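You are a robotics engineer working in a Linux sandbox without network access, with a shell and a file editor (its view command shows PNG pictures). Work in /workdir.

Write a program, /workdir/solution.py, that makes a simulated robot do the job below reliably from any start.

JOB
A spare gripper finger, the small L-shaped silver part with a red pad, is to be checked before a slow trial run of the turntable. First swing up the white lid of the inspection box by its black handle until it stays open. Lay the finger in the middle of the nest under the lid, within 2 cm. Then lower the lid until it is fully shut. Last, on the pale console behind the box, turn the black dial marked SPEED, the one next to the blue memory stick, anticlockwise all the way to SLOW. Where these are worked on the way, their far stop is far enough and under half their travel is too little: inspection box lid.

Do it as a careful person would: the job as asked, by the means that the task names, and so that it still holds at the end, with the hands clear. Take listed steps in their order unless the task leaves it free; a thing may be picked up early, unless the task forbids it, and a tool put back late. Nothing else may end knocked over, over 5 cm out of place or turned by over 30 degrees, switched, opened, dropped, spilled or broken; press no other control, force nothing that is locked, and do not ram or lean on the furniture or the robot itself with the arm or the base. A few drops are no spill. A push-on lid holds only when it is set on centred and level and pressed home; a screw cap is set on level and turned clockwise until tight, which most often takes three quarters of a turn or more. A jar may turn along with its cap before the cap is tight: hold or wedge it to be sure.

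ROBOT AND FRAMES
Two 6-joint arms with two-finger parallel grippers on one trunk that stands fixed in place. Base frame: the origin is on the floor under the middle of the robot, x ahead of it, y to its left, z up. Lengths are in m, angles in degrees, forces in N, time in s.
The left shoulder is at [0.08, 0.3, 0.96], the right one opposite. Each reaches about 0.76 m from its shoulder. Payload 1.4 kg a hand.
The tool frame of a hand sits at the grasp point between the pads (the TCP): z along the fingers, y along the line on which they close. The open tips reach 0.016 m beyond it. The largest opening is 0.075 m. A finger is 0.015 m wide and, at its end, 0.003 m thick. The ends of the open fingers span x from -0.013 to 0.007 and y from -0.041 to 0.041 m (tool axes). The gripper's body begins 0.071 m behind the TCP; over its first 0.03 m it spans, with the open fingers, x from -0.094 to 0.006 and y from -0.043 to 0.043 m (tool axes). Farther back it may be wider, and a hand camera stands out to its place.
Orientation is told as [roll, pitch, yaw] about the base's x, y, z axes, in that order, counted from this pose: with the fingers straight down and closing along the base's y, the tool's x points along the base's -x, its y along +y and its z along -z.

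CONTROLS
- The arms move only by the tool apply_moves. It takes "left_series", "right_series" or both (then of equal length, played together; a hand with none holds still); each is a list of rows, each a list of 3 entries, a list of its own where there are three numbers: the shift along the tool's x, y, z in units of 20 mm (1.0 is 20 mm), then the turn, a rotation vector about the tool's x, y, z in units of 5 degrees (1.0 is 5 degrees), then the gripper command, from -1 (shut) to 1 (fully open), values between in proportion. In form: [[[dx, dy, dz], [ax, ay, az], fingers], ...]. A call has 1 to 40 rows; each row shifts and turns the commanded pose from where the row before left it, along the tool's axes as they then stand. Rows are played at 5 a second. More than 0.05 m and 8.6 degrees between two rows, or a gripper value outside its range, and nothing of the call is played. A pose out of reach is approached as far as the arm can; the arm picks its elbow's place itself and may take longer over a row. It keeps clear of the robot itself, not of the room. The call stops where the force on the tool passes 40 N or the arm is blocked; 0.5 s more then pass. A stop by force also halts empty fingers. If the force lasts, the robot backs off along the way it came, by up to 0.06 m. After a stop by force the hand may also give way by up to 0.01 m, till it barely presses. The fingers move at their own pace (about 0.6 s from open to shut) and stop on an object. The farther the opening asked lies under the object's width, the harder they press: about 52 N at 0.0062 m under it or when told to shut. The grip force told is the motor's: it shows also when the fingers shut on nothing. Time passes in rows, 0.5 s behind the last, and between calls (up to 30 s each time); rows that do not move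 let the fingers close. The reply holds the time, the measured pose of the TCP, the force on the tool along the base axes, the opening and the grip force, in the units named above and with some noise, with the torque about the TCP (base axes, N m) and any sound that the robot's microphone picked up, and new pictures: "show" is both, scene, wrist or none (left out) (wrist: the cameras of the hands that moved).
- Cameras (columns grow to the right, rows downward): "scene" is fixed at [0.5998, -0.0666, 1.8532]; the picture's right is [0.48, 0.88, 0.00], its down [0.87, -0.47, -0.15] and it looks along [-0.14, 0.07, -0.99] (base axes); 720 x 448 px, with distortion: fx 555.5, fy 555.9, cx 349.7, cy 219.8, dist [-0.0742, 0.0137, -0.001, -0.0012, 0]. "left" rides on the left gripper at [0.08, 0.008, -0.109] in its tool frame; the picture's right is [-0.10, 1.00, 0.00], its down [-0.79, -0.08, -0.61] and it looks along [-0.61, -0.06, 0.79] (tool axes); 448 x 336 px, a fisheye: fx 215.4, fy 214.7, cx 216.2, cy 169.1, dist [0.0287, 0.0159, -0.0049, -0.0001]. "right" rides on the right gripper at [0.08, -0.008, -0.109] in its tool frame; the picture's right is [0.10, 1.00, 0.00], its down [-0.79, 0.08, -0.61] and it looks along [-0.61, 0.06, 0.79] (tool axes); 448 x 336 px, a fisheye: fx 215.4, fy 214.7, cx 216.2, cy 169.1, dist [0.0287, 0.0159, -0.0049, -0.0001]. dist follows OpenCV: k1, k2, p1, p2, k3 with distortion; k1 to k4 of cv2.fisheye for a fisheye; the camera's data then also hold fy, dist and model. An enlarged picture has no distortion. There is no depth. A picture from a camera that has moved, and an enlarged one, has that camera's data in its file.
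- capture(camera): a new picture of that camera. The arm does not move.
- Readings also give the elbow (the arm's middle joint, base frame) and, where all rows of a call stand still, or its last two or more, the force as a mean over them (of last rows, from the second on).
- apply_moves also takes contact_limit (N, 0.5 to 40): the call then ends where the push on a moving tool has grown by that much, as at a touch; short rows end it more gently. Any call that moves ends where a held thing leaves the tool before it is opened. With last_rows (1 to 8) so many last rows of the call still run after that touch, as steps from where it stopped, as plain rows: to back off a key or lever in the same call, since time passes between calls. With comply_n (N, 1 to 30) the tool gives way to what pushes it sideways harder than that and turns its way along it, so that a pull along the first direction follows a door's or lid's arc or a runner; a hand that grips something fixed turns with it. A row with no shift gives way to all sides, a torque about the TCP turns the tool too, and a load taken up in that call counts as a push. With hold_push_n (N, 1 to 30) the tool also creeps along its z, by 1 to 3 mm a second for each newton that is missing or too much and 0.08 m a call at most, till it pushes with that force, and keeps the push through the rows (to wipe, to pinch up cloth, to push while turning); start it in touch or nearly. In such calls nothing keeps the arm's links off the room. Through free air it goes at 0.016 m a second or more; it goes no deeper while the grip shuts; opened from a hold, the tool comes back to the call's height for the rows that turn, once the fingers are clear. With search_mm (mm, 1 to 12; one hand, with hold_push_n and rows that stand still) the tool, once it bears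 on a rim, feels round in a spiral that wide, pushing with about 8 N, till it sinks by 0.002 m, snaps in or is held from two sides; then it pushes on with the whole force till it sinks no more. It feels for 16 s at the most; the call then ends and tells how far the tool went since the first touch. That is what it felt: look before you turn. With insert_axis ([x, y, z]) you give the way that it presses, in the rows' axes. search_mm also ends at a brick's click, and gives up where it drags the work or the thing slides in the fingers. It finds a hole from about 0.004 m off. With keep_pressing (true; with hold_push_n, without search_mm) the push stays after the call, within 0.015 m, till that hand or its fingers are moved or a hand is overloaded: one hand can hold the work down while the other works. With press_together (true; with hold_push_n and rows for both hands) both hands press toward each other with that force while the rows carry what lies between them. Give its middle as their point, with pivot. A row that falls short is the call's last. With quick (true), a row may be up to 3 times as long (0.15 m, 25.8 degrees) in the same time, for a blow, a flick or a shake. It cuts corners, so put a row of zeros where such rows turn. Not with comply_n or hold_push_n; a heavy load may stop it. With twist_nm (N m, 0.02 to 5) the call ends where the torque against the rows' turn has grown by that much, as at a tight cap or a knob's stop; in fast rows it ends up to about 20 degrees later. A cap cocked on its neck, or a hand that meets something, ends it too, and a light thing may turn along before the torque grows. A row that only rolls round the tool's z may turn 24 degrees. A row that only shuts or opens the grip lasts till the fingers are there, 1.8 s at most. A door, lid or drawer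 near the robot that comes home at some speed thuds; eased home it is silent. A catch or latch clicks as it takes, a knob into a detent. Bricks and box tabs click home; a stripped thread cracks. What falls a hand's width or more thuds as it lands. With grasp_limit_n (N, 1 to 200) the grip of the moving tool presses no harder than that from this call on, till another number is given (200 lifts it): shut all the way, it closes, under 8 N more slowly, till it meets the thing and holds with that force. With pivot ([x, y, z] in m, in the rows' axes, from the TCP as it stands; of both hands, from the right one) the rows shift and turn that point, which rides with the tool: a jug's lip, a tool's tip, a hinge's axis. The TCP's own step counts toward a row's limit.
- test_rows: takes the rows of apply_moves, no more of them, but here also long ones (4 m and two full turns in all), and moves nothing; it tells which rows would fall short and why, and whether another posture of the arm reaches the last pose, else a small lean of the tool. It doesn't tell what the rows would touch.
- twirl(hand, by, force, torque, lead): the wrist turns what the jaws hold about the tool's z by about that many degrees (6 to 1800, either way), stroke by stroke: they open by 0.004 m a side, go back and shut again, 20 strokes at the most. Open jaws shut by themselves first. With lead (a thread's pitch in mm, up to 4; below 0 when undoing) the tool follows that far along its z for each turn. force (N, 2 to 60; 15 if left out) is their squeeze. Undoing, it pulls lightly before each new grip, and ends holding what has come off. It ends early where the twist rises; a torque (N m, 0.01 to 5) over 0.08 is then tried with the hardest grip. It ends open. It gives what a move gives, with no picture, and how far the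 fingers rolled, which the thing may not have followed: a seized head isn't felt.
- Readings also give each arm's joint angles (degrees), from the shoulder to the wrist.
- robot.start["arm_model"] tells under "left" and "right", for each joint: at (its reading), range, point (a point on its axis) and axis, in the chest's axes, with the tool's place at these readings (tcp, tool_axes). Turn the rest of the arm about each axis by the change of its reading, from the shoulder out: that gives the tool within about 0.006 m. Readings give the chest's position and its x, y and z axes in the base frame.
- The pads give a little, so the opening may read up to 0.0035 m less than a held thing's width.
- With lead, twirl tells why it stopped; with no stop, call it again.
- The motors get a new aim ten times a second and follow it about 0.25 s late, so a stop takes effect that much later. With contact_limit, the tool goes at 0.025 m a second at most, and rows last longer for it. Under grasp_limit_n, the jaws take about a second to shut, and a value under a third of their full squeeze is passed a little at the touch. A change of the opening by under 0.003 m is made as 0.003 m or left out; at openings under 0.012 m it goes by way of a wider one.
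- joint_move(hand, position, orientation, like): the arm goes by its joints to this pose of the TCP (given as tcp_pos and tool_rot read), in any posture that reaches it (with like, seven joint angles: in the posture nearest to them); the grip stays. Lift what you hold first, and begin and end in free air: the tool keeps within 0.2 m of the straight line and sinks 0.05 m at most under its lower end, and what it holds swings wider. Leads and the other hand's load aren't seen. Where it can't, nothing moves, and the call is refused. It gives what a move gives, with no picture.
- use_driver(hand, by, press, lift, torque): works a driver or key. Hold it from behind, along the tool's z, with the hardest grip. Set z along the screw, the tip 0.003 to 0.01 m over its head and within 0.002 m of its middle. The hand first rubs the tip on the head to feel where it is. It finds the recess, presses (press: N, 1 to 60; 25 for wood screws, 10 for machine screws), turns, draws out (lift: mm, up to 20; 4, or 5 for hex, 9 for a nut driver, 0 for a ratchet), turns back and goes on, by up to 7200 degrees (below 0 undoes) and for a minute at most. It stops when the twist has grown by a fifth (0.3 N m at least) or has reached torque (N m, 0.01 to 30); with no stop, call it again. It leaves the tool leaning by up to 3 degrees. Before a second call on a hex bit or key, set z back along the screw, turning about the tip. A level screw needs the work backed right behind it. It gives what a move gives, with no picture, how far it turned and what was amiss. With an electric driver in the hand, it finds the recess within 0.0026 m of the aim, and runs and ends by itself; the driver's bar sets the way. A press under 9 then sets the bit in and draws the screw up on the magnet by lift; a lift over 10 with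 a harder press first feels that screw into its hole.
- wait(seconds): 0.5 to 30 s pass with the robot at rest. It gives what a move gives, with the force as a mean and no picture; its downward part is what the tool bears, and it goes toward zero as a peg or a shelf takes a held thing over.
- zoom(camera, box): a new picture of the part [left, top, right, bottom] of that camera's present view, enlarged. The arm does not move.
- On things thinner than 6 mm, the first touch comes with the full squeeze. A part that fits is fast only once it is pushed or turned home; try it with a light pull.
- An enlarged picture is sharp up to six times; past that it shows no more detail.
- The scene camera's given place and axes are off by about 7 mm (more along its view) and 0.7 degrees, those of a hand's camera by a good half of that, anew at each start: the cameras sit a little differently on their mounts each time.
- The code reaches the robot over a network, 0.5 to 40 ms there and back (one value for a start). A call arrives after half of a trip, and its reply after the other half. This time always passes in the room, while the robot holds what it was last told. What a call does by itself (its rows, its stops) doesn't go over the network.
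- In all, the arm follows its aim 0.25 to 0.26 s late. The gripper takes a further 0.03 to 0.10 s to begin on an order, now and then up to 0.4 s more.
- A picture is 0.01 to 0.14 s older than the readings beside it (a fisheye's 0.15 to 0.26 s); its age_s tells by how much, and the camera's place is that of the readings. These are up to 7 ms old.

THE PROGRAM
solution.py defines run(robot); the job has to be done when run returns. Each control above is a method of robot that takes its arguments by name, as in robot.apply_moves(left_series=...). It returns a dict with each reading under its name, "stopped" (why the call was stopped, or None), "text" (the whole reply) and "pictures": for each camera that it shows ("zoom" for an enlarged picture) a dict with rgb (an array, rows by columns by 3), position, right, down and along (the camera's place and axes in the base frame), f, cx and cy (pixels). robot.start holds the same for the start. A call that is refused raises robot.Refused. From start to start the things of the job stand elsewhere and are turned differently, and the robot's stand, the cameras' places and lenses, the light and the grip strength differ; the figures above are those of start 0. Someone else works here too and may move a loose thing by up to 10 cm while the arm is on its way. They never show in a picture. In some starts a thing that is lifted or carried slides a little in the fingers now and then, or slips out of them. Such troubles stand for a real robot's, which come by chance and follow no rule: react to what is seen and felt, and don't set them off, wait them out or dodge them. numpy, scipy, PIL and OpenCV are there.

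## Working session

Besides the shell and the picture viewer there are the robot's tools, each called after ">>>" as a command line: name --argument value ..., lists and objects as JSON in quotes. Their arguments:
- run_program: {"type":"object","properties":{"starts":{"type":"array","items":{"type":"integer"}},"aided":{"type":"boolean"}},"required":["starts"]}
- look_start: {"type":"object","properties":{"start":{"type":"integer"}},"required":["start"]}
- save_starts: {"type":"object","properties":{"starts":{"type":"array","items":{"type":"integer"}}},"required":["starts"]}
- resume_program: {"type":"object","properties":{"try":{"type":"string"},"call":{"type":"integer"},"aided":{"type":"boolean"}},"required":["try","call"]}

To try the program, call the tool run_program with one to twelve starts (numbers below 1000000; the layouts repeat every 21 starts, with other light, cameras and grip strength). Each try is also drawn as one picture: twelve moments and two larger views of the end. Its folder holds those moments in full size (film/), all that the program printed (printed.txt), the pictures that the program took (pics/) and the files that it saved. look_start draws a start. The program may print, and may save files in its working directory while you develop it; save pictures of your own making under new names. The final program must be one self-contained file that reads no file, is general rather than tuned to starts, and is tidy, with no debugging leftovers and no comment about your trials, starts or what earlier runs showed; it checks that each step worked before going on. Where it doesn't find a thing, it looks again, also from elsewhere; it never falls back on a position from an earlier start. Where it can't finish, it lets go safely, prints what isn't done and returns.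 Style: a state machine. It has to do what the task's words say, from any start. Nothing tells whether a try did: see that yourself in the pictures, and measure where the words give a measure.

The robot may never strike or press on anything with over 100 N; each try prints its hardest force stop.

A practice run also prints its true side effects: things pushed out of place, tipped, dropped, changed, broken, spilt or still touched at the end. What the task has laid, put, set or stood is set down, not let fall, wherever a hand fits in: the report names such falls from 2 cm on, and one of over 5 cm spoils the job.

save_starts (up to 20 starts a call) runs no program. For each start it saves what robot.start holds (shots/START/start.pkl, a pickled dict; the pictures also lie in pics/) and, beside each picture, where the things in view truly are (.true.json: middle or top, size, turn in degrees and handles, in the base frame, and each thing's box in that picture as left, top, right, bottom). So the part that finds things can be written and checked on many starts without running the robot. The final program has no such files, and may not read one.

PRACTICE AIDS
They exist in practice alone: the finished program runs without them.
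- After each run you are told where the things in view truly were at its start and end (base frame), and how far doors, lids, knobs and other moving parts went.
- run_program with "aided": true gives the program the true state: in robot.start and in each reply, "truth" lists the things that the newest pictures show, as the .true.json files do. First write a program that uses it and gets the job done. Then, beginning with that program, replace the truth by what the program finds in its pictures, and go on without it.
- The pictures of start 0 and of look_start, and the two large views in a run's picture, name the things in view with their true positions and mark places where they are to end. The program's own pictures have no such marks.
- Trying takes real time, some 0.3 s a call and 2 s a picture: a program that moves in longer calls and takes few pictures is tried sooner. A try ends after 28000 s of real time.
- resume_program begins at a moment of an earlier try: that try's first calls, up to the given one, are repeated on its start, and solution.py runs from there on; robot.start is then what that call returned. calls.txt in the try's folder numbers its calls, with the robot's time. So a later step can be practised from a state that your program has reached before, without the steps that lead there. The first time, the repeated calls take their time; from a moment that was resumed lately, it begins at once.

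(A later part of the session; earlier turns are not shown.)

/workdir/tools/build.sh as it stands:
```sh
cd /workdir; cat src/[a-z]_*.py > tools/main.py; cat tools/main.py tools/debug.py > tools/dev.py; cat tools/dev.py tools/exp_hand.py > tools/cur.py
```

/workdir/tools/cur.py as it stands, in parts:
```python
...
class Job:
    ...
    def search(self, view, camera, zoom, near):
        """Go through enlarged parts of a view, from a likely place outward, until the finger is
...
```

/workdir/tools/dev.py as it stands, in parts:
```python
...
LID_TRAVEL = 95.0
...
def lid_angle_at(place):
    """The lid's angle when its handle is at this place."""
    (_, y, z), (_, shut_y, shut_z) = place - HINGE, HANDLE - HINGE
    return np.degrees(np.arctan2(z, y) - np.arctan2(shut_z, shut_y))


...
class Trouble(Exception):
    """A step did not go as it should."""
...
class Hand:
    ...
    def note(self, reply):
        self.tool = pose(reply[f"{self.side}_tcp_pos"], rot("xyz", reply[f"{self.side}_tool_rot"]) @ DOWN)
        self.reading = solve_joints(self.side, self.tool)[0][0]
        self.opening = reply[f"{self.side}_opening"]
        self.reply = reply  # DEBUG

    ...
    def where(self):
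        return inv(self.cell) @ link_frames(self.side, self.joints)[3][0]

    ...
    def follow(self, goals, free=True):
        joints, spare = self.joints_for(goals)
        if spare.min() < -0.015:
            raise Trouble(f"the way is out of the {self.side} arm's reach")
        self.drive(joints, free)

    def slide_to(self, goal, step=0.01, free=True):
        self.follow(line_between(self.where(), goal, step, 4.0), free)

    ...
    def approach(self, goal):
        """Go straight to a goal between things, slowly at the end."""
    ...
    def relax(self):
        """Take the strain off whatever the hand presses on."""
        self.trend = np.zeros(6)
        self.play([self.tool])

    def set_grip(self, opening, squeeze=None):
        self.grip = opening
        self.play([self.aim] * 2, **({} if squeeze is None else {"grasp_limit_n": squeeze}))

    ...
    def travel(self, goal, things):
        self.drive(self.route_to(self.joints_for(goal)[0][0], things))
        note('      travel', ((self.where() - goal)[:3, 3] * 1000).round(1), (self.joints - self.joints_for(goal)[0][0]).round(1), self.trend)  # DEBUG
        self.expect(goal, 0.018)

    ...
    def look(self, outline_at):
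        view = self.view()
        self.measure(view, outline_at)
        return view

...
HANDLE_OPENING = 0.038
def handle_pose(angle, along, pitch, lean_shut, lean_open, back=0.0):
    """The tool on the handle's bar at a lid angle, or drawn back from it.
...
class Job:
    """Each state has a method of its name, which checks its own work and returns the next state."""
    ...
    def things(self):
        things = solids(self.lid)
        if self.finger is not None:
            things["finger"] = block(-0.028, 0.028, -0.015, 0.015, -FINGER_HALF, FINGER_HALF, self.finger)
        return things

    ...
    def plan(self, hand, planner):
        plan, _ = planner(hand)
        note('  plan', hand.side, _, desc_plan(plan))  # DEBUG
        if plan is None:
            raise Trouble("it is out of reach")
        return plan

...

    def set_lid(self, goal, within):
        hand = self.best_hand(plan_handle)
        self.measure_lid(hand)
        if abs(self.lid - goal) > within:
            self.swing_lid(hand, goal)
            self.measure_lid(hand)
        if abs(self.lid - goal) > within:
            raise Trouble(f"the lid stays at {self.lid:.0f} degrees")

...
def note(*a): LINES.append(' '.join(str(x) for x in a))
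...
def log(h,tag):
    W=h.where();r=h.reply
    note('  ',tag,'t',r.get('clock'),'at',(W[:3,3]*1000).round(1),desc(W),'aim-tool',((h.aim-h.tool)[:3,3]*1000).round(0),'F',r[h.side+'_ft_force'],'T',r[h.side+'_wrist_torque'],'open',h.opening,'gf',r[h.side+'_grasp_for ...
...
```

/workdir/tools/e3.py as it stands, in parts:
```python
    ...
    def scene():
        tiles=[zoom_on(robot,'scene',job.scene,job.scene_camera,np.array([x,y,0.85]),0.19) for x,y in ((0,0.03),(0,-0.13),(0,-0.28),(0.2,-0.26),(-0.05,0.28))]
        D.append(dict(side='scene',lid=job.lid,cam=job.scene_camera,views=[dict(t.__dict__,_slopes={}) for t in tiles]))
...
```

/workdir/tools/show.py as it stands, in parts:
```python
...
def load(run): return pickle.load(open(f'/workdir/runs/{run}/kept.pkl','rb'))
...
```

```bash
cd /workdir; python - <<'E'
import json,glob
d=json.load(open(glob.glob('shots/4/pics/*scene.true.json')[0]));print(str(d)[:500])
E
cp tools/dev.py solution.py; cat >> solution.py <<'E'

def truth(job,tag):
    r=job.robot.capture(camera='scene');T=r.get('truth')
    T=T if isinstance(T,list) else sum([v if isinstance(v,list) else [] for v in T.values()],[])
    note('TRUTH',tag,[str(t)[:200] for t in T if 'box lid' in str(t)][:1])
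def swing_lid(self, hand, goal):
        hold = self.plan(hand, plan_handle)
        hand.grip = HANDLE_OPENING
        hand.travel(handle_pose(self.lid, *hold, 0.05), self.things())
        hand.look(self.outline)
        hand.approach(handle_pose(self.lid, *hold))
        hand.set_grip(0.0, 18)
        way = np.sign(goal - LID_TRAVEL / 2)
        angles = goal - way * np.r_[np.arange(92, 19, -4), np.arange(17, 8, -2), np.arange(8, 4, -0.5), np.arange(4, -4.1, -0.25)]
        A=angles[way * (angles - self.lid) > 0]
        if goal>0:
            hand.follow(handle_pose(A[:,None], *hold), free=False)
            lag = min(way * (goal - lid_angle_at(hand.where()[:3, 3])), 8.0)
            if lag > 1.0:
                hand.follow(handle_pose(goal + way * np.arange(4.5, 5.1 + lag, 0.5)[:, None], *hold), free=False)
        else:
            for part in [A[A>8]]+np.array_split(A[A<=8],10):
                hand.follow(handle_pose(part[:,None], *hold), free=False);log(hand,'cmd %.1f est %.1f'%(part[-1],lid_angle_at(hand.where()[:3,3])));truth(self,'')
        self.lid = float(np.clip(lid_angle_at(hand.where()[:3, 3]), 0, LID_TRAVEL))
        hand.relax()
        if goal==0: log(hand,'relaxed');truth(self,'relaxed')
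        hand.set_grip(HANDLE_OPENING)
        if goal==0: log(hand,'opened');truth(self,'opened')
        hand.slide_to(handle_pose(self.lid, *hold, 0.055))
        if goal==0: truth(self,'left');raise SystemExit
Job.swing_lid=swing_lid
_run2=_run
def _run(robot):
    try: _run2(robot)
    except SystemExit: pass
E
```

```text
{'time_s': 0.0, 'things': [{'name': 'inspection box lid', 'centre': [0.59, 0.066, 0.874], 'handles': [[0.59, 0.105, 0.921]], 'moves': 'turns', 'axis': [1.0, 0.0, 0.0], 'pivot': [0.59, -0.001, 0.837], 'now': -0.0, 'shut_open': [0.0, 95.0], 'box': [298, 147, 371, 236]}, {'name': 'gripper finger', 'centre': [0.592, 0.317, 0.808], 'size': [0.03, 0.055, 0.016], 'yaw': -90.0, 'tilt': 0, 'foot_top_z': [0.8, 0.816], 'box': [188, 185, 206, 215]}, {'name': 'speed dial', 'centre': [0.582, -0.256, 0.872], '
```

>>> run_program --starts '[425,426]' --aided true

```text
start 425: the program ran to its end; ended at 170 s after 79 calls; force stops 0; side effects: none; picture: runs/029_start425/film.png
truly, at the start (base frame, m): inspection box lid middle [0.59, 0.066, 0.874], turned to -0.0 degrees (shut 0.0, open 95.0); gripper finger middle [0.716, 0.263, 0.808], turned -90.0 degrees; speed dial middle [0.582, -0.256, 0.872], turned to 50.0 degrees (shut 0.0, open 100.0); check button middle [0.54, 0.153, 0.831], slid to -0.0 (shut 0.0, open 0.003); memory stick middle [0.52, -0.256, 0.89], turned -180.0 degrees; save button middle [0.528, -0.145, 0.863], slid to -0.0 (shut 0.0, open 0.003); reset button middle [0.58, -0.145, 0.863], slid to -0.0 (shut 0.0, open 0.003); direction dial middle [0.664, -0.256, 0.872], turned to 0.0 degrees (shut 0.0, open 90.0); home button middle [0.632, -0.145, 0.863], slid to -0.0 (shut 0.0, open 0.003); socket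 screw middle [0.722, 0.145, 0.805], turned 68.0 degrees; socket screw middle [0.728, 0.078, 0.805], turned -112.0 degrees; start button middle [0.684, -0.145, 0.863], slid to -0.0 (shut 0.0, open 0.003); mode dial middle [0.741, -0.256, 0.872], turned to 0.0 degrees (shut 0.0, open 90.0)
truly, at the end (base frame, m): inspection box lid middle [0.59, 0.066, 0.874], turned to 0.0 degrees (shut 0.0, open 95.0); gripper finger middle [0.593, 0.067, 0.832], turned -161.0 degrees; inspection box nest top [0.59, 0.063, 0.824], turned -180.0 degrees; speed dial middle [0.582, -0.256, 0.872], turned to 50.0 degrees (shut 0.0, open 100.0); check button middle [0.54, 0.153, 0.831], slid to -0.0 (shut 0.0, open 0.003); socket screw middle [0.728, 0.078, 0.805], turned -112.0 degrees; socket screw middle [0.722, 0.145, 0.805], turned 68.0 degrees; reset button middle [0.58, -0.145, 0.863], slid to -0.0 (shut 0.0, open 0.003); save button middle [0.528, -0.145, 0.863], slid to -0.0 (shut 0.0, open 0.003); home button middle [0.632, -0.145, 0.863], slid to -0.0 (shut 0.0, open 0.003); start button middle [0.684, -0.145, 0.863], slid to -0.0 (shut 0.0, open 0.003); iron plate middle [0.83, 0.12, 0.816], turned 176.0 degrees; iron plate middle [0.815, -0.015, 0.816], turned -178.0 degrees; memory stick middle [0.52, -0.256, 0.89], turned -180.0 degrees; direction dial middle [0.664, -0.256, 0.872], turned to 0.0 degrees (shut 0.0, open 90.0); emergency stop knob middle [0.864, -0.144, 0.891], slid to 0.0 (shut 0.0, open 0.008)
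truly, parts that move: inspection box lid turns from 0 (shut) to 95 (open) degrees: -0 at the start, -0 to 94.9 on the way, 0 at the end; speed dial turns from 0 (shut) to 100 (open) degrees: 50 at the start, 50 to 50 on the way, 50 at the end; check button slides from 0 (shut) to 3 (open) mm: -0 at the start, -0 to -0 on the way, -0 at the end; save button slides from 0 (shut) to 3 (open) mm: -0 at the start, -0 to -0 on the way, -0 at the end; reset button slides from 0 (shut) to 3 (open) mm: -0 at the start, -0 to -0 on the way, -0 at the end; direction dial turns from 0 (shut) to 90 (open) degrees: 0 at the start, 0 to 0 on the way, 0 at the end; home button slides from 0 (shut) to 3 (open) mm: -0 at the start, -0 to -0 on the way, -0 at the end; start button slides from 0 (shut) to 3 (open) mm: -0 at the start, -0 to -0 on the way, -0 at the end

start 426: the program ran to its end; ended at 172 s after 79 calls; force stops 0; side effects: none; picture: runs/029_start426/film.png
truly, at the start (base frame, m): inspection box lid middle [0.59, 0.016, 0.874], turned to -0.0 degrees (shut 0.0, open 95.0); gripper finger middle [0.664, 0.235, 0.808], turned -90.0 degrees; speed dial middle [0.582, -0.306, 0.872], turned to 50.0 degrees (shut 0.0, open 100.0); memory stick middle [0.52, -0.306, 0.89], turned -180.0 degrees; save button middle [0.528, -0.195, 0.863], slid to -0.0 (shut 0.0, open 0.003); check button middle [0.54, 0.103, 0.831], slid to -0.0 (shut 0.0, open 0.003); reset button middle [0.58, -0.195, 0.863], slid to -0.0 (shut 0.0, open 0.003); home button middle [0.632, -0.195, 0.863], slid to -0.0 (shut 0.0, open 0.003); direction dial middle [0.664, -0.306, 0.872], turned to 0.0 degrees (shut 0.0, open 90.0); start button middle [0.684, -0.195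, 0.863], slid to -0.0 (shut 0.0, open 0.003); socket screw middle [0.722, 0.095, 0.805], turned 68.0 degrees; mode dial middle [0.741, -0.306, 0.872], turned to 0.0 degrees (shut 0.0, open 90.0); socket screw middle [0.728, 0.028, 0.805], turned -112.0 degrees
truly, at the end (base frame, m): inspection box lid middle [0.59, 0.016, 0.874], turned to -0.0 degrees (shut 0.0, open 95.0); gripper finger middle [0.594, 0.012, 0.832], turned -160.0 degrees; inspection box nest top [0.59, 0.013, 0.824], turned -180.0 degrees; speed dial middle [0.582, -0.306, 0.872], turned to 50.0 degrees (shut 0.0, open 100.0); check button middle [0.54, 0.103, 0.831], slid to -0.0 (shut 0.0, open 0.003); socket screw middle [0.722, 0.095, 0.805], turned 68.0 degrees; socket screw middle [0.728, 0.028, 0.805], turned -112.0 degrees; reset button middle [0.58, -0.195, 0.863], slid to -0.0 (shut 0.0, open 0.003); home button middle [0.632, -0.195, 0.863], slid to -0.0 (shut 0.0, open 0.003); save button middle [0.528, -0.195, 0.863], slid to -0.0 (shut 0.0, open 0.003); iron plate middle [0.83, 0.07, 0.816], turned 176.0 degrees; start button middle [0.684, -0.195, 0.863], slid to -0.0 (shut 0.0, open 0.003); iron plate middle [0.815, -0.065, 0.816], turned -178.0 degrees; memory stick middle [0.52, -0.306, 0.89], turned -180.0 degrees; emergency stop knob middle [0.864, -0.194, 0.891], slid to 0.0 (shut 0.0, open 0.008); direction dial middle [0.664, -0.306, 0.872], turned to 0.0 degrees (shut 0.0, open 90.0)
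truly, parts that move: inspection box lid turns from 0 (shut) to 95 (open) degrees: -0 at the start, -0 to 95 on the way, -0 at the end; speed dial turns from 0 (shut) to 100 (open) degrees: 50 at the start, 50 to 50 on the way, 50 at the end; save button slides from 0 (shut) to 3 (open) mm: -0 at the start, -0 to -0 on the way, -0 at the end; check button slides from 0 (shut) to 3 (open) mm: -0 at the start, -0 to -0 on the way, -0 at the end; reset button slides from 0 (shut) to 3 (open) mm: -0 at the start, -0 to -0 on the way, -0 at the end; home button slides from 0 (shut) to 3 (open) mm: -0 at the start, -0 to -0 on the way, -0 at the end; direction dial turns from 0 (shut) to 90 (open) degrees: 0 at the start, 0 to 0 on the way, 0 at the end; start button slides from 0 (shut) to 3 (open) mm: -0 at the start, -0 to -0 on the way, -0 at the end
```

```bash
cd /workdir/runs; python - <<'E'
import re
for s in (425,426):
    L=open(f'029_start{s}/log.txt').read().split('\n');prev=''
    for l in L:
        if l.startswith('TRUTH'):
            m=re.search(r"'now': ([-\d.]+)",l);print(re.sub(r' T \[.*gf',' gf',prev)[:150],'| NOW',m and m.group(1))
        prev=l
E
```

```text
   cmd 9.0 est 8.3 t 149.9 at [ 10.4  24.9 934.4] hd 0 pitch 56 aim-tool [-1.  2. -8.] F [-5.4, -5.9, 0.4] gf 16.5 [] | NOW 11.2
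   cmd 6.0 est 5.3 t 151.7 at [ 10.3  29.8 929.5] hd 0 pitch 56 aim-tool [-1.  2. -8.] F [-4.7, -3.7, 0.4] gf 16.6 [] | NOW 8.2
   cmd 4.0 est 3.0 t 153.2 at [  9.9  33.6 925.7] hd 0 pitch 57 aim-tool [-1.  1. -8.] F [-6.0, -5.5, 0.3] gf 16.5 [] | NOW 6.0
   cmd 3.0 est 2.0 t 154.9 at [  9.9  35.3 924.1] hd 0 pitch 57 aim-tool [-1.  1. -8.] F [-6.6, -6.2, 0.5] gf 16.5 [] | NOW 5.1
   cmd 2.0 est 0.9 t 156.4 at [ 10.   36.8 921.9] hd 0 pitch 58 aim-tool [-1.  1. -7.] F [-4.9, -3.1, 0.7] gf 15.9 [] | NOW 3.8
   cmd 1.0 est -0.0 t 158.1 at [  9.9  38.4 920.4] hd 0 pitch 58 aim-tool [-1.  1. -8.] F [-2.6, -2.0, 1.1] gf 16.0 [] | NOW 2.8
   cmd 0.0 est -1.1 t 159.6 at [ 10.2  39.6 918.2] hd 0 pitch 59 aim-tool [-1.  1. -7.] F [-6.4, -6.2, 0.2] gf 16.4 [] | NOW 1.8
   cmd -1.0 est -2.2 t 161.2 at [ 10.   41.2 916. ] hd 0 pitch 59 aim-tool [-1.  1. -7.] F [-6.0, -6.2, -0.8] gf 16.2 [] | NOW 0.6
   cmd -2.0 est -3.0 t 162.8 at [  9.8  42.4 914.9] hd 0 pitch 59 aim-tool [-1.  1. -8.] F [-6.2, -6.6, 0.0] gf 16.1 [] | NOW 0.0
   cmd -3.0 est -3.2 t 164.4 at [  9.7  42.9 914.5] hd -0 pitch 60 aim-tool [-1.  2. -9.] F [-6.7, -7.1, 1.8] gf 15.7 [] | NOW -0.0
   cmd -4.0 est -3.2 t 166.0 at [ 10.   42.5 914.2] hd -0 pitch 60 aim-tool [ -1.   4. -11.] F [-7.0, -7.6, 0.9] gf 16.5 [] | NOW -0.0
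   relaxed t 166.8 at [  9.1  42.9 915.3] hd -0 pitch 60 aim-tool [-0.  1. -1.] F [-5.4, -5.3, -2.5] gf 16.2 [] | NOW 0.0
   opened t 168.0 at [  9.7  43.7 916.1] hd -0 pitch 61 aim-tool [-1.  0. -2.] F [-2.8, -3.3, -0.3] gf 0.0 [] | NOW 0.0
TRUTH opened ["{'name': 'inspection box lid', 'centre': [0.59, 0.066, 0.874], 'handles': [[0.59, 0.105, 0.921]], 'moves': 'turns', 'axis': [1.0, 0.0,  | NOW 0.0
   cmd 9.0 est 9.4 t 152.4 at [  9.1  23.4 936.7] hd -0 pitch 65 aim-tool [  0.   2. -10.] F [-5.0, -4.6, 0.6] gf 17.0 [] | NOW 9.8
   cmd 6.0 est 5.7 t 154.3 at [  8.5  29.7 930.6] hd -0 pitch 64 aim-tool [ 1.  0. -8.] F [-10.5, -10.1, 0.9] gf 17.4 [] | NOW 6.2
   cmd 4.0 est 3.9 t 155.8 at [  9.2  32.2 927.2] hd -0 pitch 64 aim-tool [-0.  1. -8.] F [-5.7, -6.3, 0.5] gf 17.3 [] | NOW 3.9
   cmd 3.0 est 2.7 t 157.4 at [  9.1  34.3 925.2] hd -0 pitch 64 aim-tool [-0.  1. -8.] F [-5.0, -6.3, -0.3] gf 17.2 [] | NOW 2.8
   cmd 2.0 est 1.7 t 159.0 at [  9.3  35.4 923.3] hd -0 pitch 63 aim-tool [-0.  1. -8.] F [-5.1, -4.9, -0.4] gf 16.8 [] | NOW 1.8
   cmd 1.0 est 0.8 t 160.6 at [  9.   37.  921.9] hd 0 pitch 63 aim-tool [-0.  1. -9.] F [-5.4, -6.3, -1.1] gf 16.4 [] | NOW 0.9
   cmd 0.0 est 0.1 t 162.2 at [  8.7  38.1 920.6] hd 0 pitch 63 aim-tool [ 0.  1. -9.] F [-5.5, -4.0, 0.3] gf 16.9 [] | NOW 0.2
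   cmd -1.0 est -0.2 t 163.7 at [  9.   38.9 920.3] hd -0 pitch 63 aim-tool [ -0.   2. -11.] F [-7.4, -7.4, 1.1] gf 16.5 [] | NOW -0.0
   cmd -2.0 est -0.3 t 165.3 at [  8.9  39.  920.2] hd -0 pitch 62 aim-tool [  0.   3. -12.] F [-7.3, -7.3, 1.2] gf 16.8 [] | NOW -0.0
   cmd -3.0 est -0.5 t 166.9 at [  8.6  39.1 919.7] hd -1 pitch 62 aim-tool [  0.   4. -14.] F [-7.2, -8.0, 1.8] gf 17.5 [] | NOW -0.0
   cmd -4.0 est -0.5 t 168.5 at [  8.5  39.2 919.7] hd -1 pitch 62 aim-tool [  0.   5. -16.] F [-3.8, -4.6, 2.4] gf 16.6 [] | NOW -0.0
   relaxed t 169.3 at [  8.   39.4 921.3] hd -1 pitch 62 aim-tool [-0.  1. -2.] F [8.7, 8.6, 0.6] gf 17.2 [] | NOW -0.0
   opened t 170.4 at [  7.7  39.7 920.8] hd -1 pitch 62 aim-tool [-0.  1. -1.] F [0.2, -2.0, -0.4] gf 0.1 [] | NOW -0.0
TRUTH opened ["{'name': 'inspection box lid', 'centre': [0.59, 0.016, 0.874], 'handles': [[0.59, 0.055, 0.921]], 'moves': 'turns', 'axis': [1.0, 0.0,  | NOW -0.0
```

```bash
cd /workdir; python - <<'E'
p='src/h_job.py';s=open(p).read()
a=s.index("    def swing_lid(self");b=s.index("    def set_lid(self")
s=s[:a]+'''    def lead_lid(self, hand, hold, goal):
        """Lead the handle ever more slowly toward one end of its travel, and on until it stops."""
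        way = np.sign(goal - LID_TRAVEL / 2)
        angles = goal - way * np.r_[np.arange(92, 19, -4), np.arange(17, 8, -2), np.arange(8, 4, -0.5), np.arange(4, -2.1, -0.25)]
        legs = [angles[way * (angles - self.lid) > 0]]
        legs += [goal + way * (beyond + np.linspace(0.25, 2.5, 10)) for beyond in (2.0, 4.5, 7.0)]
        for leg in legs:
            before = lid_angle_at(hand.where()[:3, 3])
            hand.follow(handle_pose(leg[:, None], *hold), free=False)
            log(hand, 'swung %.1f cmd %.1f' % (lid_angle_at(hand.where()[:3, 3]), leg[-1]))  # DEBUG
            if way * (lid_angle_at(hand.where()[:3, 3]) - before) < 0.9:
                break

    def swing_lid(self, hand, goal):
        hold = self.plan(hand, plan_handle)
        hand.grip = HANDLE_OPENING
        hand.travel(handle_pose(self.lid, *hold, 0.05), self.things())
        hand.look(self.outline)
        hand.approach(handle_pose(self.lid, *hold))
        log(hand, 'at handle')  # DEBUG
        hand.set_grip(0.0, 18)
        log(hand, 'handle')  # DEBUG
        if not 0.006 < hand.opening < 0.018:
            raise Trouble("the jaws missed the handle")
        try:
            self.lead_lid(hand, hold, goal)
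        finally:
            self.lid = float(np.clip(lid_angle_at(hand.where()[:3, 3]), 0, LID_TRAVEL))
        hand.relax()
        hand.set_grip(HANDLE_OPENING)
        hand.slide_to(handle_pose(self.lid, *hold, 0.055))

'''+s[b:]
open(p,'w').write(s)
E
sh tools/build.sh; cp tools/dev.py solution.py;  python -c "import ast;ast.parse(open('solution.py').read())"
```

```text
(no output)
```

>>> run_program --starts '[443,448,455,457,458,460,469,476,479,481]'

```text
start 443: the program ran to its end; ended at 232 s after 83 calls; force stops 0; side effects: none; picture: runs/030_start443/film.png
truly, at the start (base frame, m): inspection box lid middle [0.64, 0.116, 0.874], turned to -0.0 degrees (shut 0.0, open 95.0); gripper finger middle [0.721, 0.332, 0.808], turned -90.0 degrees; speed dial middle [0.632, -0.206, 0.872], turned to 50.0 degrees (shut 0.0, open 100.0); check button middle [0.59, 0.203, 0.831], slid to -0.0 (shut 0.0, open 0.003); memory stick middle [0.57, -0.206, 0.89], turned -180.0 degrees; save button middle [0.578, -0.095, 0.863], slid to -0.0 (shut 0.0, open 0.003); reset button middle [0.63, -0.095, 0.863], slid to -0.0 (shut 0.0, open 0.003); socket screw middle [0.772, 0.195, 0.805], turned 68.0 degrees; direction dial middle [0.714, -0.206, 0.872], turned to 0.0 degrees (shut 0.0, open 90.0); home button middle [0.682, -0.095, 0.863], slid to -0.0 (shut 0.0, open 0.003); socket screw middle [0.778, 0.128, 0.805], turned -112.0 degrees
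truly, at the end (base frame, m): inspection box lid middle [0.64, 0.116, 0.874], turned to -0.0 degrees (shut 0.0, open 95.0); speed dial middle [0.632, -0.206, 0.872], turned to -0.0 degrees (shut 0.0, open 100.0); memory stick middle [0.57, -0.206, 0.89], turned 180.0 degrees; check button middle [0.59, 0.203, 0.831], slid to -0.0 (shut 0.0, open 0.003); save button middle [0.578, -0.095, 0.863], slid to -0.0 (shut 0.0, open 0.003); reset button middle [0.63, -0.095, 0.863], slid to -0.0 (shut 0.0, open 0.003); direction dial middle [0.714, -0.206, 0.872], turned to 0.0 degrees (shut 0.0, open 90.0)
truly, parts that move: inspection box lid turns from 0 (shut) to 95 (open) degrees: -0 at the start, -0 to 95 on the way, -0 at the end; speed dial turns from 0 (shut) to 100 (open) degrees: 50 at the start, -0 to 50 on the way, -0 at the end; check button slides from 0 (shut) to 3 (open) mm: -0 at the start, -0 to -0 on the way, -0 at the end; save button slides from 0 (shut) to 3 (open) mm: -0 at the start, -0 to -0 on the way, -0 at the end; reset button slides from 0 (shut) to 3 (open) mm: -0 at the start, -0 to -0 on the way, -0 at the end; direction dial turns from 0 (shut) to 90 (open) degrees: 0 at the start, 0 to 0 on the way, 0 at the end; home button slides from 0 (shut) to 3 (open) mm: -0 at the start, -0 to -0 on the way, -0 at the end; start button slides from 0 (shut) to 3 (open) mm: -0 at the start, -0 to -0 on the way, -0 at the end

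start 448: the program ran to its end; ended at 237 s after 83 calls; force stops 0; side effects: none; picture: runs/030_start448/film.png
truly, at the start (base frame, m): inspection box lid middle [0.64, 0.066, 0.874], turned to -0.0 degrees (shut 0.0, open 95.0); gripper finger middle [0.64, 0.256, 0.808], turned -90.0 degrees; speed dial middle [0.632, -0.256, 0.872], turned to 50.0 degrees (shut 0.0, open 100.0); check button middle [0.59, 0.153, 0.831], slid to -0.0 (shut 0.0, open 0.003); memory stick middle [0.57, -0.256, 0.89], turned -180.0 degrees; save button middle [0.578, -0.145, 0.863], slid to -0.0 (shut 0.0, open 0.003); reset button middle [0.63, -0.145, 0.863], slid to -0.0 (shut 0.0, open 0.003); home button middle [0.682, -0.145, 0.863], slid to -0.0 (shut 0.0, open 0.003); direction dial middle [0.714, -0.256, 0.872], turned to 0.0 degrees (shut 0.0, open 90.0); socket screw middle [0.772, 0.145, 0.805], turned 68.0 degrees
truly, at the end (base frame, m): inspection box lid middle [0.64, 0.066, 0.874], turned to -0.0 degrees (shut 0.0, open 95.0); gripper finger middle [0.643, 0.059, 0.832], turned -151.0 degrees; inspection box nest top [0.64, 0.063, 0.824], turned -180.0 degrees; speed dial middle [0.632, -0.256, 0.872], turned to -0.0 degrees (shut 0.0, open 100.0); memory stick middle [0.57, -0.256, 0.89], turned -180.0 degrees; save button middle [0.578, -0.145, 0.863], slid to -0.0 (shut 0.0, open 0.003); check button middle [0.59, 0.153, 0.831], slid to -0.0 (shut 0.0, open 0.003); reset button middle [0.63, -0.145, 0.863], slid to -0.0 (shut 0.0, open 0.003); home button middle [0.682, -0.145, 0.863], slid to -0.0 (shut 0.0, open 0.003); direction dial middle [0.714, -0.256, 0.872], turned to 0.0 degrees (shut 0.0, open 90.0)
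truly, parts that move: inspection box lid turns from 0 (shut) to 95 (open) degrees: -0 at the start, -0 to 95 on the way, -0 at the end; speed dial turns from 0 (shut) to 100 (open) degrees: 50 at the start, -0 to 50 on the way, -0 at the end; check button slides from 0 (shut) to 3 (open) mm: -0 at the start, -0 to -0 on the way, -0 at the end; save button slides from 0 (shut) to 3 (open) mm: -0 at the start, -0 to -0 on the way, -0 at the end; reset button slides from 0 (shut) to 3 (open) mm: -0 at the start, -0 to -0 on the way, -0 at the end; home button slides from 0 (shut) to 3 (open) mm: -0 at the start, -0 to -0 on the way, -0 at the end; direction dial turns from 0 (shut) to 90 (open) degrees: 0 at the start, 0 to 0 on the way, 0 at the end; start button slides from 0 (shut) to 3 (open) mm: -0 at the start, -0 to -0 on the way, -0 at the end

start 455: the program ran to its end; ended at 256 s after 88 calls; force stops 0; side effects: none; picture: runs/030_start455/film.png
truly, at the start (base frame, m): inspection box lid middle [0.59, 0.116, 0.874], turned to -0.0 degrees (shut 0.0, open 95.0); gripper finger middle [0.735, 0.292, 0.808], turned -90.0 degrees; speed dial middle [0.582, -0.206, 0.872], turned to 50.0 degrees (shut 0.0, open 100.0); check button middle [0.54, 0.203, 0.831], slid to -0.0 (shut 0.0, open 0.003); memory stick middle [0.52, -0.206, 0.89], turned -180.0 degrees; save button middle [0.528, -0.095, 0.863], slid to -0.0 (shut 0.0, open 0.003); reset button middle [0.58, -0.095, 0.863], slid to -0.0 (shut 0.0, open 0.003); socket screw middle [0.722, 0.195, 0.805], turned 68.0 degrees; direction dial middle [0.664, -0.206, 0.872], turned to 0.0 degrees (shut 0.0, open 90.0); socket screw middle [0.728, 0.128, 0.805], turned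 -112.0 degrees; home button middle [0.632, -0.095, 0.863], slid to -0.0 (shut 0.0, open 0.003); start button middle [0.684, -0.095, 0.863], slid to -0.0 (shut 0.0, open 0.003); mode dial middle [0.741, -0.206, 0.872], turned to 0.0 degrees (shut 0.0, open 90.0)
truly, at the end (base frame, m): inspection box lid middle [0.59, 0.116, 0.874], turned to -0.0 degrees (shut 0.0, open 95.0); speed dial middle [0.582, -0.206, 0.872], turned to -0.0 degrees (shut 0.0, open 100.0); memory stick middle [0.52, -0.206, 0.89], turned -180.0 degrees; check button middle [0.54, 0.203, 0.831], slid to -0.0 (shut 0.0, open 0.003); save button middle [0.528, -0.095, 0.863], slid to -0.0 (shut 0.0, open 0.003); reset button middle [0.58, -0.095, 0.863], slid to -0.0 (shut 0.0, open 0.003); direction dial middle [0.664, -0.206, 0.872], turned to 0.0 degrees (shut 0.0, open 90.0); home button middle [0.632, -0.095, 0.863], slid to -0.0 (shut 0.0, open 0.003)
truly, parts that move: inspection box lid turns from 0 (shut) to 95 (open) degrees: -0 at the start, -0 to 95 on the way, -0 at the end; speed dial turns from 0 (shut) to 100 (open) degrees: 50 at the start, -0 to 50 on the way, -0 at the end; check button slides from 0 (shut) to 3 (open) mm: -0 at the start, -0 to -0 on the way, -0 at the end; save button slides from 0 (shut) to 3 (open) mm: -0 at the start, -0 to -0 on the way, -0 at the end; reset button slides from 0 (shut) to 3 (open) mm: -0 at the start, -0 to -0 on the way, -0 at the end; direction dial turns from 0 (shut) to 90 (open) degrees: 0 at the start, 0 to 0 on the way, 0 at the end; home button slides from 0 (shut) to 3 (open) mm: -0 at the start, -0 to -0 on the way, -0 at the end; start button slides from 0 (shut) to 3 (open) mm: -0 at the start, -0 to -0 on the way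, -0 at the end

start 457: the program ran to its end; ended at 329 s after 120 calls; force stops 0; side effects: none; picture: runs/030_start457/film.png
truly, at the start (base frame, m): inspection box lid middle [0.64, 0.116, 0.874], turned to -0.0 degrees (shut 0.0, open 95.0); gripper finger middle [0.642, 0.271, 0.808], turned -90.0 degrees; speed dial middle [0.632, -0.206, 0.872], turned to 50.0 degrees (shut 0.0, open 100.0); check button middle [0.59, 0.203, 0.831], slid to -0.0 (shut 0.0, open 0.003); memory stick middle [0.57, -0.206, 0.89], turned -180.0 degrees; save button middle [0.578, -0.095, 0.863], slid to -0.0 (shut 0.0, open 0.003); reset button middle [0.63, -0.095, 0.863], slid to -0.0 (shut 0.0, open 0.003); socket screw middle [0.772, 0.195, 0.805], turned 68.0 degrees; direction dial middle [0.714, -0.206, 0.872], turned to 0.0 degrees (shut 0.0, open 90.0); socket screw middle [0.778, 0.128, 0.805], turned -112.0 degrees; home button middle [0.682, -0.095, 0.863], slid to -0.0 (shut 0.0, open 0.003)
truly, at the end (base frame, m): inspection box lid middle [0.64, 0.116, 0.874], turned to -0.0 degrees (shut 0.0, open 95.0); speed dial middle [0.632, -0.206, 0.872], turned to -0.0 degrees (shut 0.0, open 100.0); memory stick middle [0.57, -0.206, 0.89], turned -180.0 degrees; check button middle [0.59, 0.203, 0.831], slid to -0.0 (shut 0.0, open 0.003); save button middle [0.578, -0.095, 0.863], slid to -0.0 (shut 0.0, open 0.003); reset button middle [0.63, -0.095, 0.863], slid to -0.0 (shut 0.0, open 0.003); direction dial middle [0.714, -0.206, 0.872], turned to 0.0 degrees (shut 0.0, open 90.0)
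truly, parts that move: inspection box lid turns from 0 (shut) to 95 (open) degrees: -0 at the start, -0 to 95 on the way, -0 at the end; speed dial turns from 0 (shut) to 100 (open) degrees: 50 at the start, -0 to 50 on the way, -0 at the end; check button slides from 0 (shut) to 3 (open) mm: -0 at the start, -0 to -0 on the way, -0 at the end; save button slides from 0 (shut) to 3 (open) mm: -0 at the start, -0 to -0 on the way, -0 at the end; reset button slides from 0 (shut) to 3 (open) mm: -0 at the start, -0 to -0 on the way, -0 at the end; direction dial turns from 0 (shut) to 90 (open) degrees: 0 at the start, 0 to 0 on the way, 0 at the end; home button slides from 0 (shut) to 3 (open) mm: -0 at the start, -0 to -0 on the way, -0 at the end; start button slides from 0 (shut) to 3 (open) mm: -0 at the start, -0 to -0 on the way, -0 at the end
Could not pick up the finger: the finger is no longer where it was.
Could not pick up the finger: the jaws missed the finger.

start 458: the program ran to its end; ended at 227 s after 80 calls; force stops 0; side effects: none; picture: runs/030_start458/film.png
truly, at the start (base frame, m): inspection box lid middle [0.37, 0.535, 0.874], turned to -0.0 degrees (shut 0.0, open 95.0); gripper finger middle [0.354, 0.723, 0.808], turned -45.0 degrees; speed dial middle [0.593, 0.301, 0.872], turned to 50.0 degrees (shut 0.0, open 100.0); check button middle [0.274, 0.561, 0.831], slid to -0.0 (shut 0.0, open 0.003); socket screw middle [0.408, 0.684, 0.805], turned 113.0 degrees; socket screw middle [0.46, 0.641, 0.805], turned -67.0 degrees; iron plate middle [0.502, 0.742, 0.816], turned -139.0 degrees; save button middle [0.476, 0.342, 0.863], slid to -0.0 (shut 0.0, open 0.003); reset button middle [0.513, 0.378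, 0.863], slid to -0.0 (shut 0.0, open 0.003); iron plate middle [0.587, 0.636, 0.816], turned -133.0 degrees; home button middle [0.549, 0.415, 0.863], slid to -0.0 (shut 0.0, open 0.003); start button middle [0.586, 0.452, 0.863], slid to -0.0 (shut 0.0, open 0.003)
truly, at the end (base frame, m): inspection box lid middle [0.37, 0.535, 0.874], turned to -0.0 degrees (shut 0.0, open 95.0); inspection box nest top [0.373, 0.532, 0.824], turned -135.0 degrees; speed dial middle [0.593, 0.301, 0.872], turned to -0.0 degrees (shut 0.0, open 100.0); save button middle [0.476, 0.342, 0.863], slid to -0.0 (shut 0.0, open 0.003); reset button middle [0.513, 0.378, 0.863], slid to -0.0 (shut 0.0, open 0.003); memory stick middle [0.549, 0.257, 0.89], turned -135.0 degrees; check button middle [0.274, 0.561, 0.831], slid to -0.0 (shut 0.0, open 0.003); home button middle [0.549, 0.415, 0.863], slid to -0.0 (shut 0.0, open 0.003); start button middle [0.586, 0.452, 0.863], slid to -0.0 (shut 0.0, open 0.003); direction dial middle [0.651, 0.359, 0.872], turned to 0.0 degrees (shut 0.0, open 90.0); socket screw middle [0.46, 0.641, 0.805], turned -67.0 degrees; socket screw middle [0.408, 0.684, 0.805], turned 114.0 degrees; mode dial middle [0.705, 0.414, 0.872], turned to 0.0 degrees (shut 0.0, open 90.0)
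truly, parts that move: inspection box lid turns from 0 (shut) to 95 (open) degrees: -0 at the start, -0 to 95 on the way, -0 at the end; speed dial turns from 0 (shut) to 100 (open) degrees: 50 at the start, -0 to 50.3 on the way, -0 at the end; check button slides from 0 (shut) to 3 (open) mm: -0 at the start, -0 to -0 on the way, -0 at the end; save button slides from 0 (shut) to 3 (open) mm: -0 at the start, -0 to -0 on the way, -0 at the end; reset button slides from 0 (shut) to 3 (open) mm: -0 at the start, -0 to -0 on the way, -0 at the end; home button slides from 0 (shut) to 3 (open) mm: -0 at the start, -0 to -0 on the way, -0 at the end; start button slides from 0 (shut) to 3 (open) mm: -0 at the start, -0 to -0 on the way, -0 at the end; direction dial turns from 0 (shut) to 90 (open) degrees: 0 at the start, 0 to 0 on the way, 0 at the end

start 460: the program ran to its end; ended at 261 s after 94 calls; force stops 0; side effects: none; picture: runs/030_start460/film.png
truly, at the start (base frame, m): inspection box lid middle [0.64, 0.116, 0.874], turned to -0.0 degrees (shut 0.0, open 95.0); gripper finger middle [0.686, 0.327, 0.808], turned -90.0 degrees; speed dial middle [0.632, -0.206, 0.872], turned to 50.0 degrees (shut 0.0, open 100.0); check button middle [0.59, 0.203, 0.831], slid to -0.0 (shut 0.0, open 0.003); memory stick middle [0.57, -0.206, 0.89], turned -180.0 degrees; save button middle [0.578, -0.095, 0.863], slid to -0.0 (shut 0.0, open 0.003); reset button middle [0.63, -0.095, 0.863], slid to -0.0 (shut 0.0, open 0.003); socket screw middle [0.772, 0.195, 0.805], turned 68.0 degrees; direction dial middle [0.714, -0.206, 0.872], turned to 0.0 degrees (shut 0.0, open 90.0); socket screw middle [0.778, 0.128, 0.805], turned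 -112.0 degrees; home button middle [0.682, -0.095, 0.863], slid to -0.0 (shut 0.0, open 0.003)
truly, at the end (base frame, m): inspection box lid middle [0.64, 0.116, 0.874], turned to -0.0 degrees (shut 0.0, open 95.0); speed dial middle [0.632, -0.206, 0.872], turned to -0.0 degrees (shut 0.0, open 100.0); memory stick middle [0.57, -0.206, 0.89], turned 180.0 degrees; check button middle [0.59, 0.203, 0.831], slid to -0.0 (shut 0.0, open 0.003); save button middle [0.578, -0.095, 0.863], slid to -0.0 (shut 0.0, open 0.003); reset button middle [0.63, -0.095, 0.863], slid to -0.0 (shut 0.0, open 0.003); direction dial middle [0.714, -0.206, 0.872], turned to 0.0 degrees (shut 0.0, open 90.0)
truly, parts that move: inspection box lid turns from 0 (shut) to 95 (open) degrees: -0 at the start, -0 to 95 on the way, -0 at the end; speed dial turns from 0 (shut) to 100 (open) degrees: 50 at the start, -0 to 50 on the way, -0 at the end; check button slides from 0 (shut) to 3 (open) mm: -0 at the start, -0 to -0 on the way, -0 at the end; save button slides from 0 (shut) to 3 (open) mm: -0 at the start, -0 to -0 on the way, -0 at the end; reset button slides from 0 (shut) to 3 (open) mm: -0 at the start, -0 to -0 on the way, -0 at the end; direction dial turns from 0 (shut) to 90 (open) degrees: 0 at the start, 0 to 0 on the way, 0 at the end; home button slides from 0 (shut) to 3 (open) mm: -0 at the start, -0 to -0 on the way, -0 at the end; start button slides from 0 (shut) to 3 (open) mm: -0 at the start, -0 to -0 on the way, -0 at the end
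Could not lay the finger in the nest: the left arm stopped short (stopped in row 10 (left hand): the held thing left the tool; the commanded pose is now the measured one).

start 469: the program ran to its end; ended at 248 s after 86 calls; force stops 0; side effects: none; picture: runs/030_start469/film.png
truly, at the start (base frame, m): inspection box lid middle [0.64, 0.066, 0.874], turned to -0.0 degrees (shut 0.0, open 95.0); gripper finger middle [0.64, 0.256, 0.808], turned -90.0 degrees; speed dial middle [0.632, -0.256, 0.872], turned to 50.0 degrees (shut 0.0, open 100.0); check button middle [0.59, 0.153, 0.831], slid to -0.0 (shut 0.0, open 0.003); memory stick middle [0.57, -0.256, 0.89], turned -180.0 degrees; save button middle [0.578, -0.145, 0.863], slid to -0.0 (shut 0.0, open 0.003); reset button middle [0.63, -0.145, 0.863], slid to -0.0 (shut 0.0, open 0.003); home button middle [0.682, -0.145, 0.863], slid to -0.0 (shut 0.0, open 0.003); direction dial middle [0.714, -0.256, 0.872], turned to 0.0 degrees (shut 0.0, open 90.0); socket screw middle [0.772, 0.145, 0.805], turned 68.0 degrees; socket screw middle [0.778, 0.078, 0.805], turned -112.0 degrees
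truly, at the end (base frame, m): inspection box lid middle [0.64, 0.066, 0.874], turned to -0.0 degrees (shut 0.0, open 95.0); gripper finger middle [0.644, 0.062, 0.832], turned -150.0 degrees; inspection box nest top [0.64, 0.063, 0.824], turned -180.0 degrees; speed dial middle [0.632, -0.256, 0.872], turned to -0.0 degrees (shut 0.0, open 100.0); memory stick middle [0.57, -0.256, 0.89], turned -180.0 degrees; save button middle [0.578, -0.145, 0.863], slid to -0.0 (shut 0.0, open 0.003); check button middle [0.59, 0.153, 0.831], slid to -0.0 (shut 0.0, open 0.003); reset button middle [0.63, -0.145, 0.863], slid to -0.0 (shut 0.0, open 0.003); home button middle [0.682, -0.145, 0.863], slid to -0.0 (shut 0.0, open 0.003); direction dial middle [0.714, -0.256, 0.872], turned to 0.0 degrees (shut 0.0, open 90.0)
truly, parts that move: inspection box lid turns from 0 (shut) to 95 (open) degrees: -0 at the start, -0 to 95 on the way, -0 at the end; speed dial turns from 0 (shut) to 100 (open) degrees: 50 at the start, -0 to 50 on the way, -0 at the end; check button slides from 0 (shut) to 3 (open) mm: -0 at the start, -0 to -0 on the way, -0 at the end; save button slides from 0 (shut) to 3 (open) mm: -0 at the start, -0 to -0 on the way, -0 at the end; reset button slides from 0 (shut) to 3 (open) mm: -0 at the start, -0 to -0 on the way, -0 at the end; home button slides from 0 (shut) to 3 (open) mm: -0 at the start, -0 to -0 on the way, -0 at the end; direction dial turns from 0 (shut) to 90 (open) degrees: 0 at the start, 0 to 0 on the way, 0 at the end; start button slides from 0 (shut) to 3 (open) mm: -0 at the start, -0 to -0 on the way, -0 at the end

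start 476: the program ran to its end; ended at 253 s after 83 calls; force stops 0; side effects: none; picture: runs/030_start476/film.png
truly, at the start (base frame, m): inspection box lid middle [0.59, 0.116, 0.874], turned to -0.0 degrees (shut 0.0, open 95.0); gripper finger middle [0.735, 0.292, 0.808], turned -90.0 degrees; speed dial middle [0.582, -0.206, 0.872], turned to 50.0 degrees (shut 0.0, open 100.0); check button middle [0.54, 0.203, 0.831], slid to -0.0 (shut 0.0, open 0.003); memory stick middle [0.52, -0.206, 0.89], turned -180.0 degrees; save button middle [0.528, -0.095, 0.863], slid to -0.0 (shut 0.0, open 0.003); reset button middle [0.58, -0.095, 0.863], slid to -0.0 (shut 0.0, open 0.003); socket screw middle [0.722, 0.195, 0.805], turned 68.0 degrees; direction dial middle [0.664, -0.206, 0.872], turned to 0.0 degrees (shut 0.0, open 90.0); socket screw middle [0.728, 0.128, 0.805], turned -112.0 degrees; home button middle [0.632, -0.095, 0.863], slid to -0.0 (shut 0.0, open 0.003); start button middle [0.684, -0.095, 0.863], slid to -0.0 (shut 0.0, open 0.003); mode dial middle [0.741, -0.206, 0.872], turned to 0.0 degrees (shut 0.0, open 90.0)
truly, at the end (base frame, m): inspection box lid middle [0.59, 0.116, 0.874], turned to -0.0 degrees (shut 0.0, open 95.0); speed dial middle [0.582, -0.206, 0.872], turned to -0.0 degrees (shut 0.0, open 100.0); memory stick middle [0.52, -0.206, 0.89], turned -180.0 degrees; check button middle [0.54, 0.203, 0.831], slid to -0.0 (shut 0.0, open 0.003); save button middle [0.528, -0.095, 0.863], slid to -0.0 (shut 0.0, open 0.003); reset button middle [0.58, -0.095, 0.863], slid to -0.0 (shut 0.0, open 0.003); direction dial middle [0.664, -0.206, 0.872], turned to 0.0 degrees (shut 0.0, open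 90.0); home button middle [0.632, -0.095, 0.863], slid to -0.0 (shut 0.0, open 0.003)
truly, parts that move: inspection box lid turns from 0 (shut) to 95 (open) degrees: -0 at the start, -0 to 95 on the way, -0 at the end; speed dial turns from 0 (shut) to 100 (open) degrees: 50 at the start, -0 to 50 on the way, -0 at the end; check button slides from 0 (shut) to 3 (open) mm: -0 at the start, -0 to -0 on the way, -0 at the end; save button slides from 0 (shut) to 3 (open) mm: -0 at the start, -0 to -0 on the way, -0 at the end; reset button slides from 0 (shut) to 3 (open) mm: -0 at the start, -0 to -0 on the way, -0 at the end; direction dial turns from 0 (shut) to 90 (open) degrees: 0 at the start, 0 to 0 on the way, 0 at the end; home button slides from 0 (shut) to 3 (open) mm: -0 at the start, -0 to -0 on the way, -0 at the end; start button slides from 0 (shut) to 3 (open) mm: -0 at the start, -0 to -0 on the way, -0 at the end

start 479: the program ran to its end; ended at 232 s after 83 calls; force stops 0; side effects: none; picture: runs/030_start479/film.png
truly, at the start (base frame, m): inspection box lid middle [0.37, 0.535, 0.874], turned to -0.0 degrees (shut 0.0, open 95.0); gripper finger middle [0.354, 0.723, 0.808], turned -45.0 degrees; speed dial middle [0.593, 0.301, 0.872], turned to 50.0 degrees (shut 0.0, open 100.0); check button middle [0.274, 0.561, 0.831], slid to -0.0 (shut 0.0, open 0.003); socket screw middle [0.408, 0.684, 0.805], turned 113.0 degrees; socket screw middle [0.46, 0.641, 0.805], turned -67.0 degrees; iron plate middle [0.502, 0.742, 0.816], turned -139.0 degrees; save button middle [0.476, 0.342, 0.863], slid to -0.0 (shut 0.0, open 0.003); reset button middle [0.513, 0.378, 0.863], slid to -0.0 (shut 0.0, open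 0.003); iron plate middle [0.587, 0.636, 0.816], turned -133.0 degrees; home button middle [0.549, 0.415, 0.863], slid to -0.0 (shut 0.0, open 0.003); start button middle [0.586, 0.452, 0.863], slid to -0.0 (shut 0.0, open 0.003)
truly, at the end (base frame, m): inspection box lid middle [0.37, 0.535, 0.874], turned to -0.0 degrees (shut 0.0, open 95.0); inspection box nest top [0.373, 0.532, 0.824], turned -135.0 degrees; speed dial middle [0.593, 0.301, 0.872], turned to -0.0 degrees (shut 0.0, open 100.0); save button middle [0.476, 0.342, 0.863], slid to -0.0 (shut 0.0, open 0.003); reset button middle [0.513, 0.378, 0.863], slid to -0.0 (shut 0.0, open 0.003); memory stick middle [0.549, 0.257, 0.89], turned -135.0 degrees; check button middle [0.274, 0.561, 0.831], slid to -0.0 (shut 0.0, open 0.003); home button middle [0.549, 0.415, 0.863], slid to -0.0 (shut 0.0, open 0.003); start button middle [0.586, 0.452, 0.863], slid to -0.0 (shut 0.0, open 0.003); direction dial middle [0.651, 0.359, 0.872], turned to 0.0 degrees (shut 0.0, open 90.0); socket screw middle [0.46, 0.641, 0.805], turned -67.0 degrees; socket screw middle [0.408, 0.684, 0.805], turned 114.0 degrees; mode dial middle [0.705, 0.414, 0.872], turned to 0.0 degrees (shut 0.0, open 90.0)
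truly, parts that move: inspection box lid turns from 0 (shut) to 95 (open) degrees: -0 at the start, -0 to 95 on the way, -0 at the end; speed dial turns from 0 (shut) to 100 (open) degrees: 50 at the start, -0 to 50 on the way, -0 at the end; check button slides from 0 (shut) to 3 (open) mm: -0 at the start, -0 to -0 on the way, -0 at the end; save button slides from 0 (shut) to 3 (open) mm: -0 at the start, -0 to -0 on the way, -0 at the end; reset button slides from 0 (shut) to 3 (open) mm: -0 at the start, -0 to -0 on the way, -0 at the end; home button slides from 0 (shut) to 3 (open) mm: -0 at the start, -0 to -0 on the way, -0 at the end; start button slides from 0 (shut) to 3 (open) mm: -0 at the start, -0 to -0 on the way, -0 at the end; direction dial turns from 0 (shut) to 90 (open) degrees: 0 at the start, 0 to 0 on the way, 0 at the end

start 481: the program ran to its end; ended at 251 s after 88 calls; force stops 0; side effects: none; picture: runs/030_start481/film.png
truly, at the start (base frame, m): inspection box lid middle [0.64, 0.116, 0.874], turned to -0.0 degrees (shut 0.0, open 95.0); gripper finger middle [0.686, 0.327, 0.808], turned -90.0 degrees; speed dial middle [0.632, -0.206, 0.872], turned to 50.0 degrees (shut 0.0, open 100.0); check button middle [0.59, 0.203, 0.831], slid to -0.0 (shut 0.0, open 0.003); memory stick middle [0.57, -0.206, 0.89], turned -180.0 degrees; save button middle [0.578, -0.095, 0.863], slid to -0.0 (shut 0.0, open 0.003); reset button middle [0.63, -0.095, 0.863], slid to -0.0 (shut 0.0, open 0.003); socket screw middle [0.772, 0.195, 0.805], turned 68.0 degrees; direction dial middle [0.714, -0.206, 0.872], turned to 0.0 degrees (shut 0.0, open 90.0); socket screw middle [0.778, 0.128, 0.805], turned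 -112.0 degrees; home button middle [0.682, -0.095, 0.863], slid to -0.0 (shut 0.0, open 0.003)
truly, at the end (base frame, m): inspection box lid middle [0.64, 0.116, 0.874], turned to -0.0 degrees (shut 0.0, open 95.0); speed dial middle [0.632, -0.206, 0.872], turned to -0.0 degrees (shut 0.0, open 100.0); memory stick middle [0.57, -0.206, 0.89], turned -180.0 degrees; check button middle [0.59, 0.203, 0.831], slid to -0.0 (shut 0.0, open 0.003); save button middle [0.578, -0.095, 0.863], slid to -0.0 (shut 0.0, open 0.003); reset button middle [0.63, -0.095, 0.863], slid to -0.0 (shut 0.0, open 0.003); direction dial middle [0.714, -0.206, 0.872], turned to 0.0 degrees (shut 0.0, open 90.0)
truly, parts that move: inspection box lid turns from 0 (shut) to 95 (open) degrees: -0 at the start, -0 to 95 on the way, -0 at the end; speed dial turns from 0 (shut) to 100 (open) degrees: 50 at the start, -0 to 50 on the way, -0 at the end; check button slides from 0 (shut) to 3 (open) mm: -0 at the start, -0 to -0 on the way, -0 at the end; save button slides from 0 (shut) to 3 (open) mm: -0 at the start, -0 to -0 on the way, -0 at the end; reset button slides from 0 (shut) to 3 (open) mm: -0 at the start, -0 to -0 on the way, -0 at the end; direction dial turns from 0 (shut) to 90 (open) degrees: 0 at the start, 0 to 0 on the way, 0 at the end; home button slides from 0 (shut) to 3 (open) mm: -0 at the start, -0 to -0 on the way, -0 at the end; start button slides from 0 (shut) to 3 (open) mm: -0 at the start, -0 to -0 on the way, -0 at the end
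Could not pick up the finger: the finger is no longer where it was.
```

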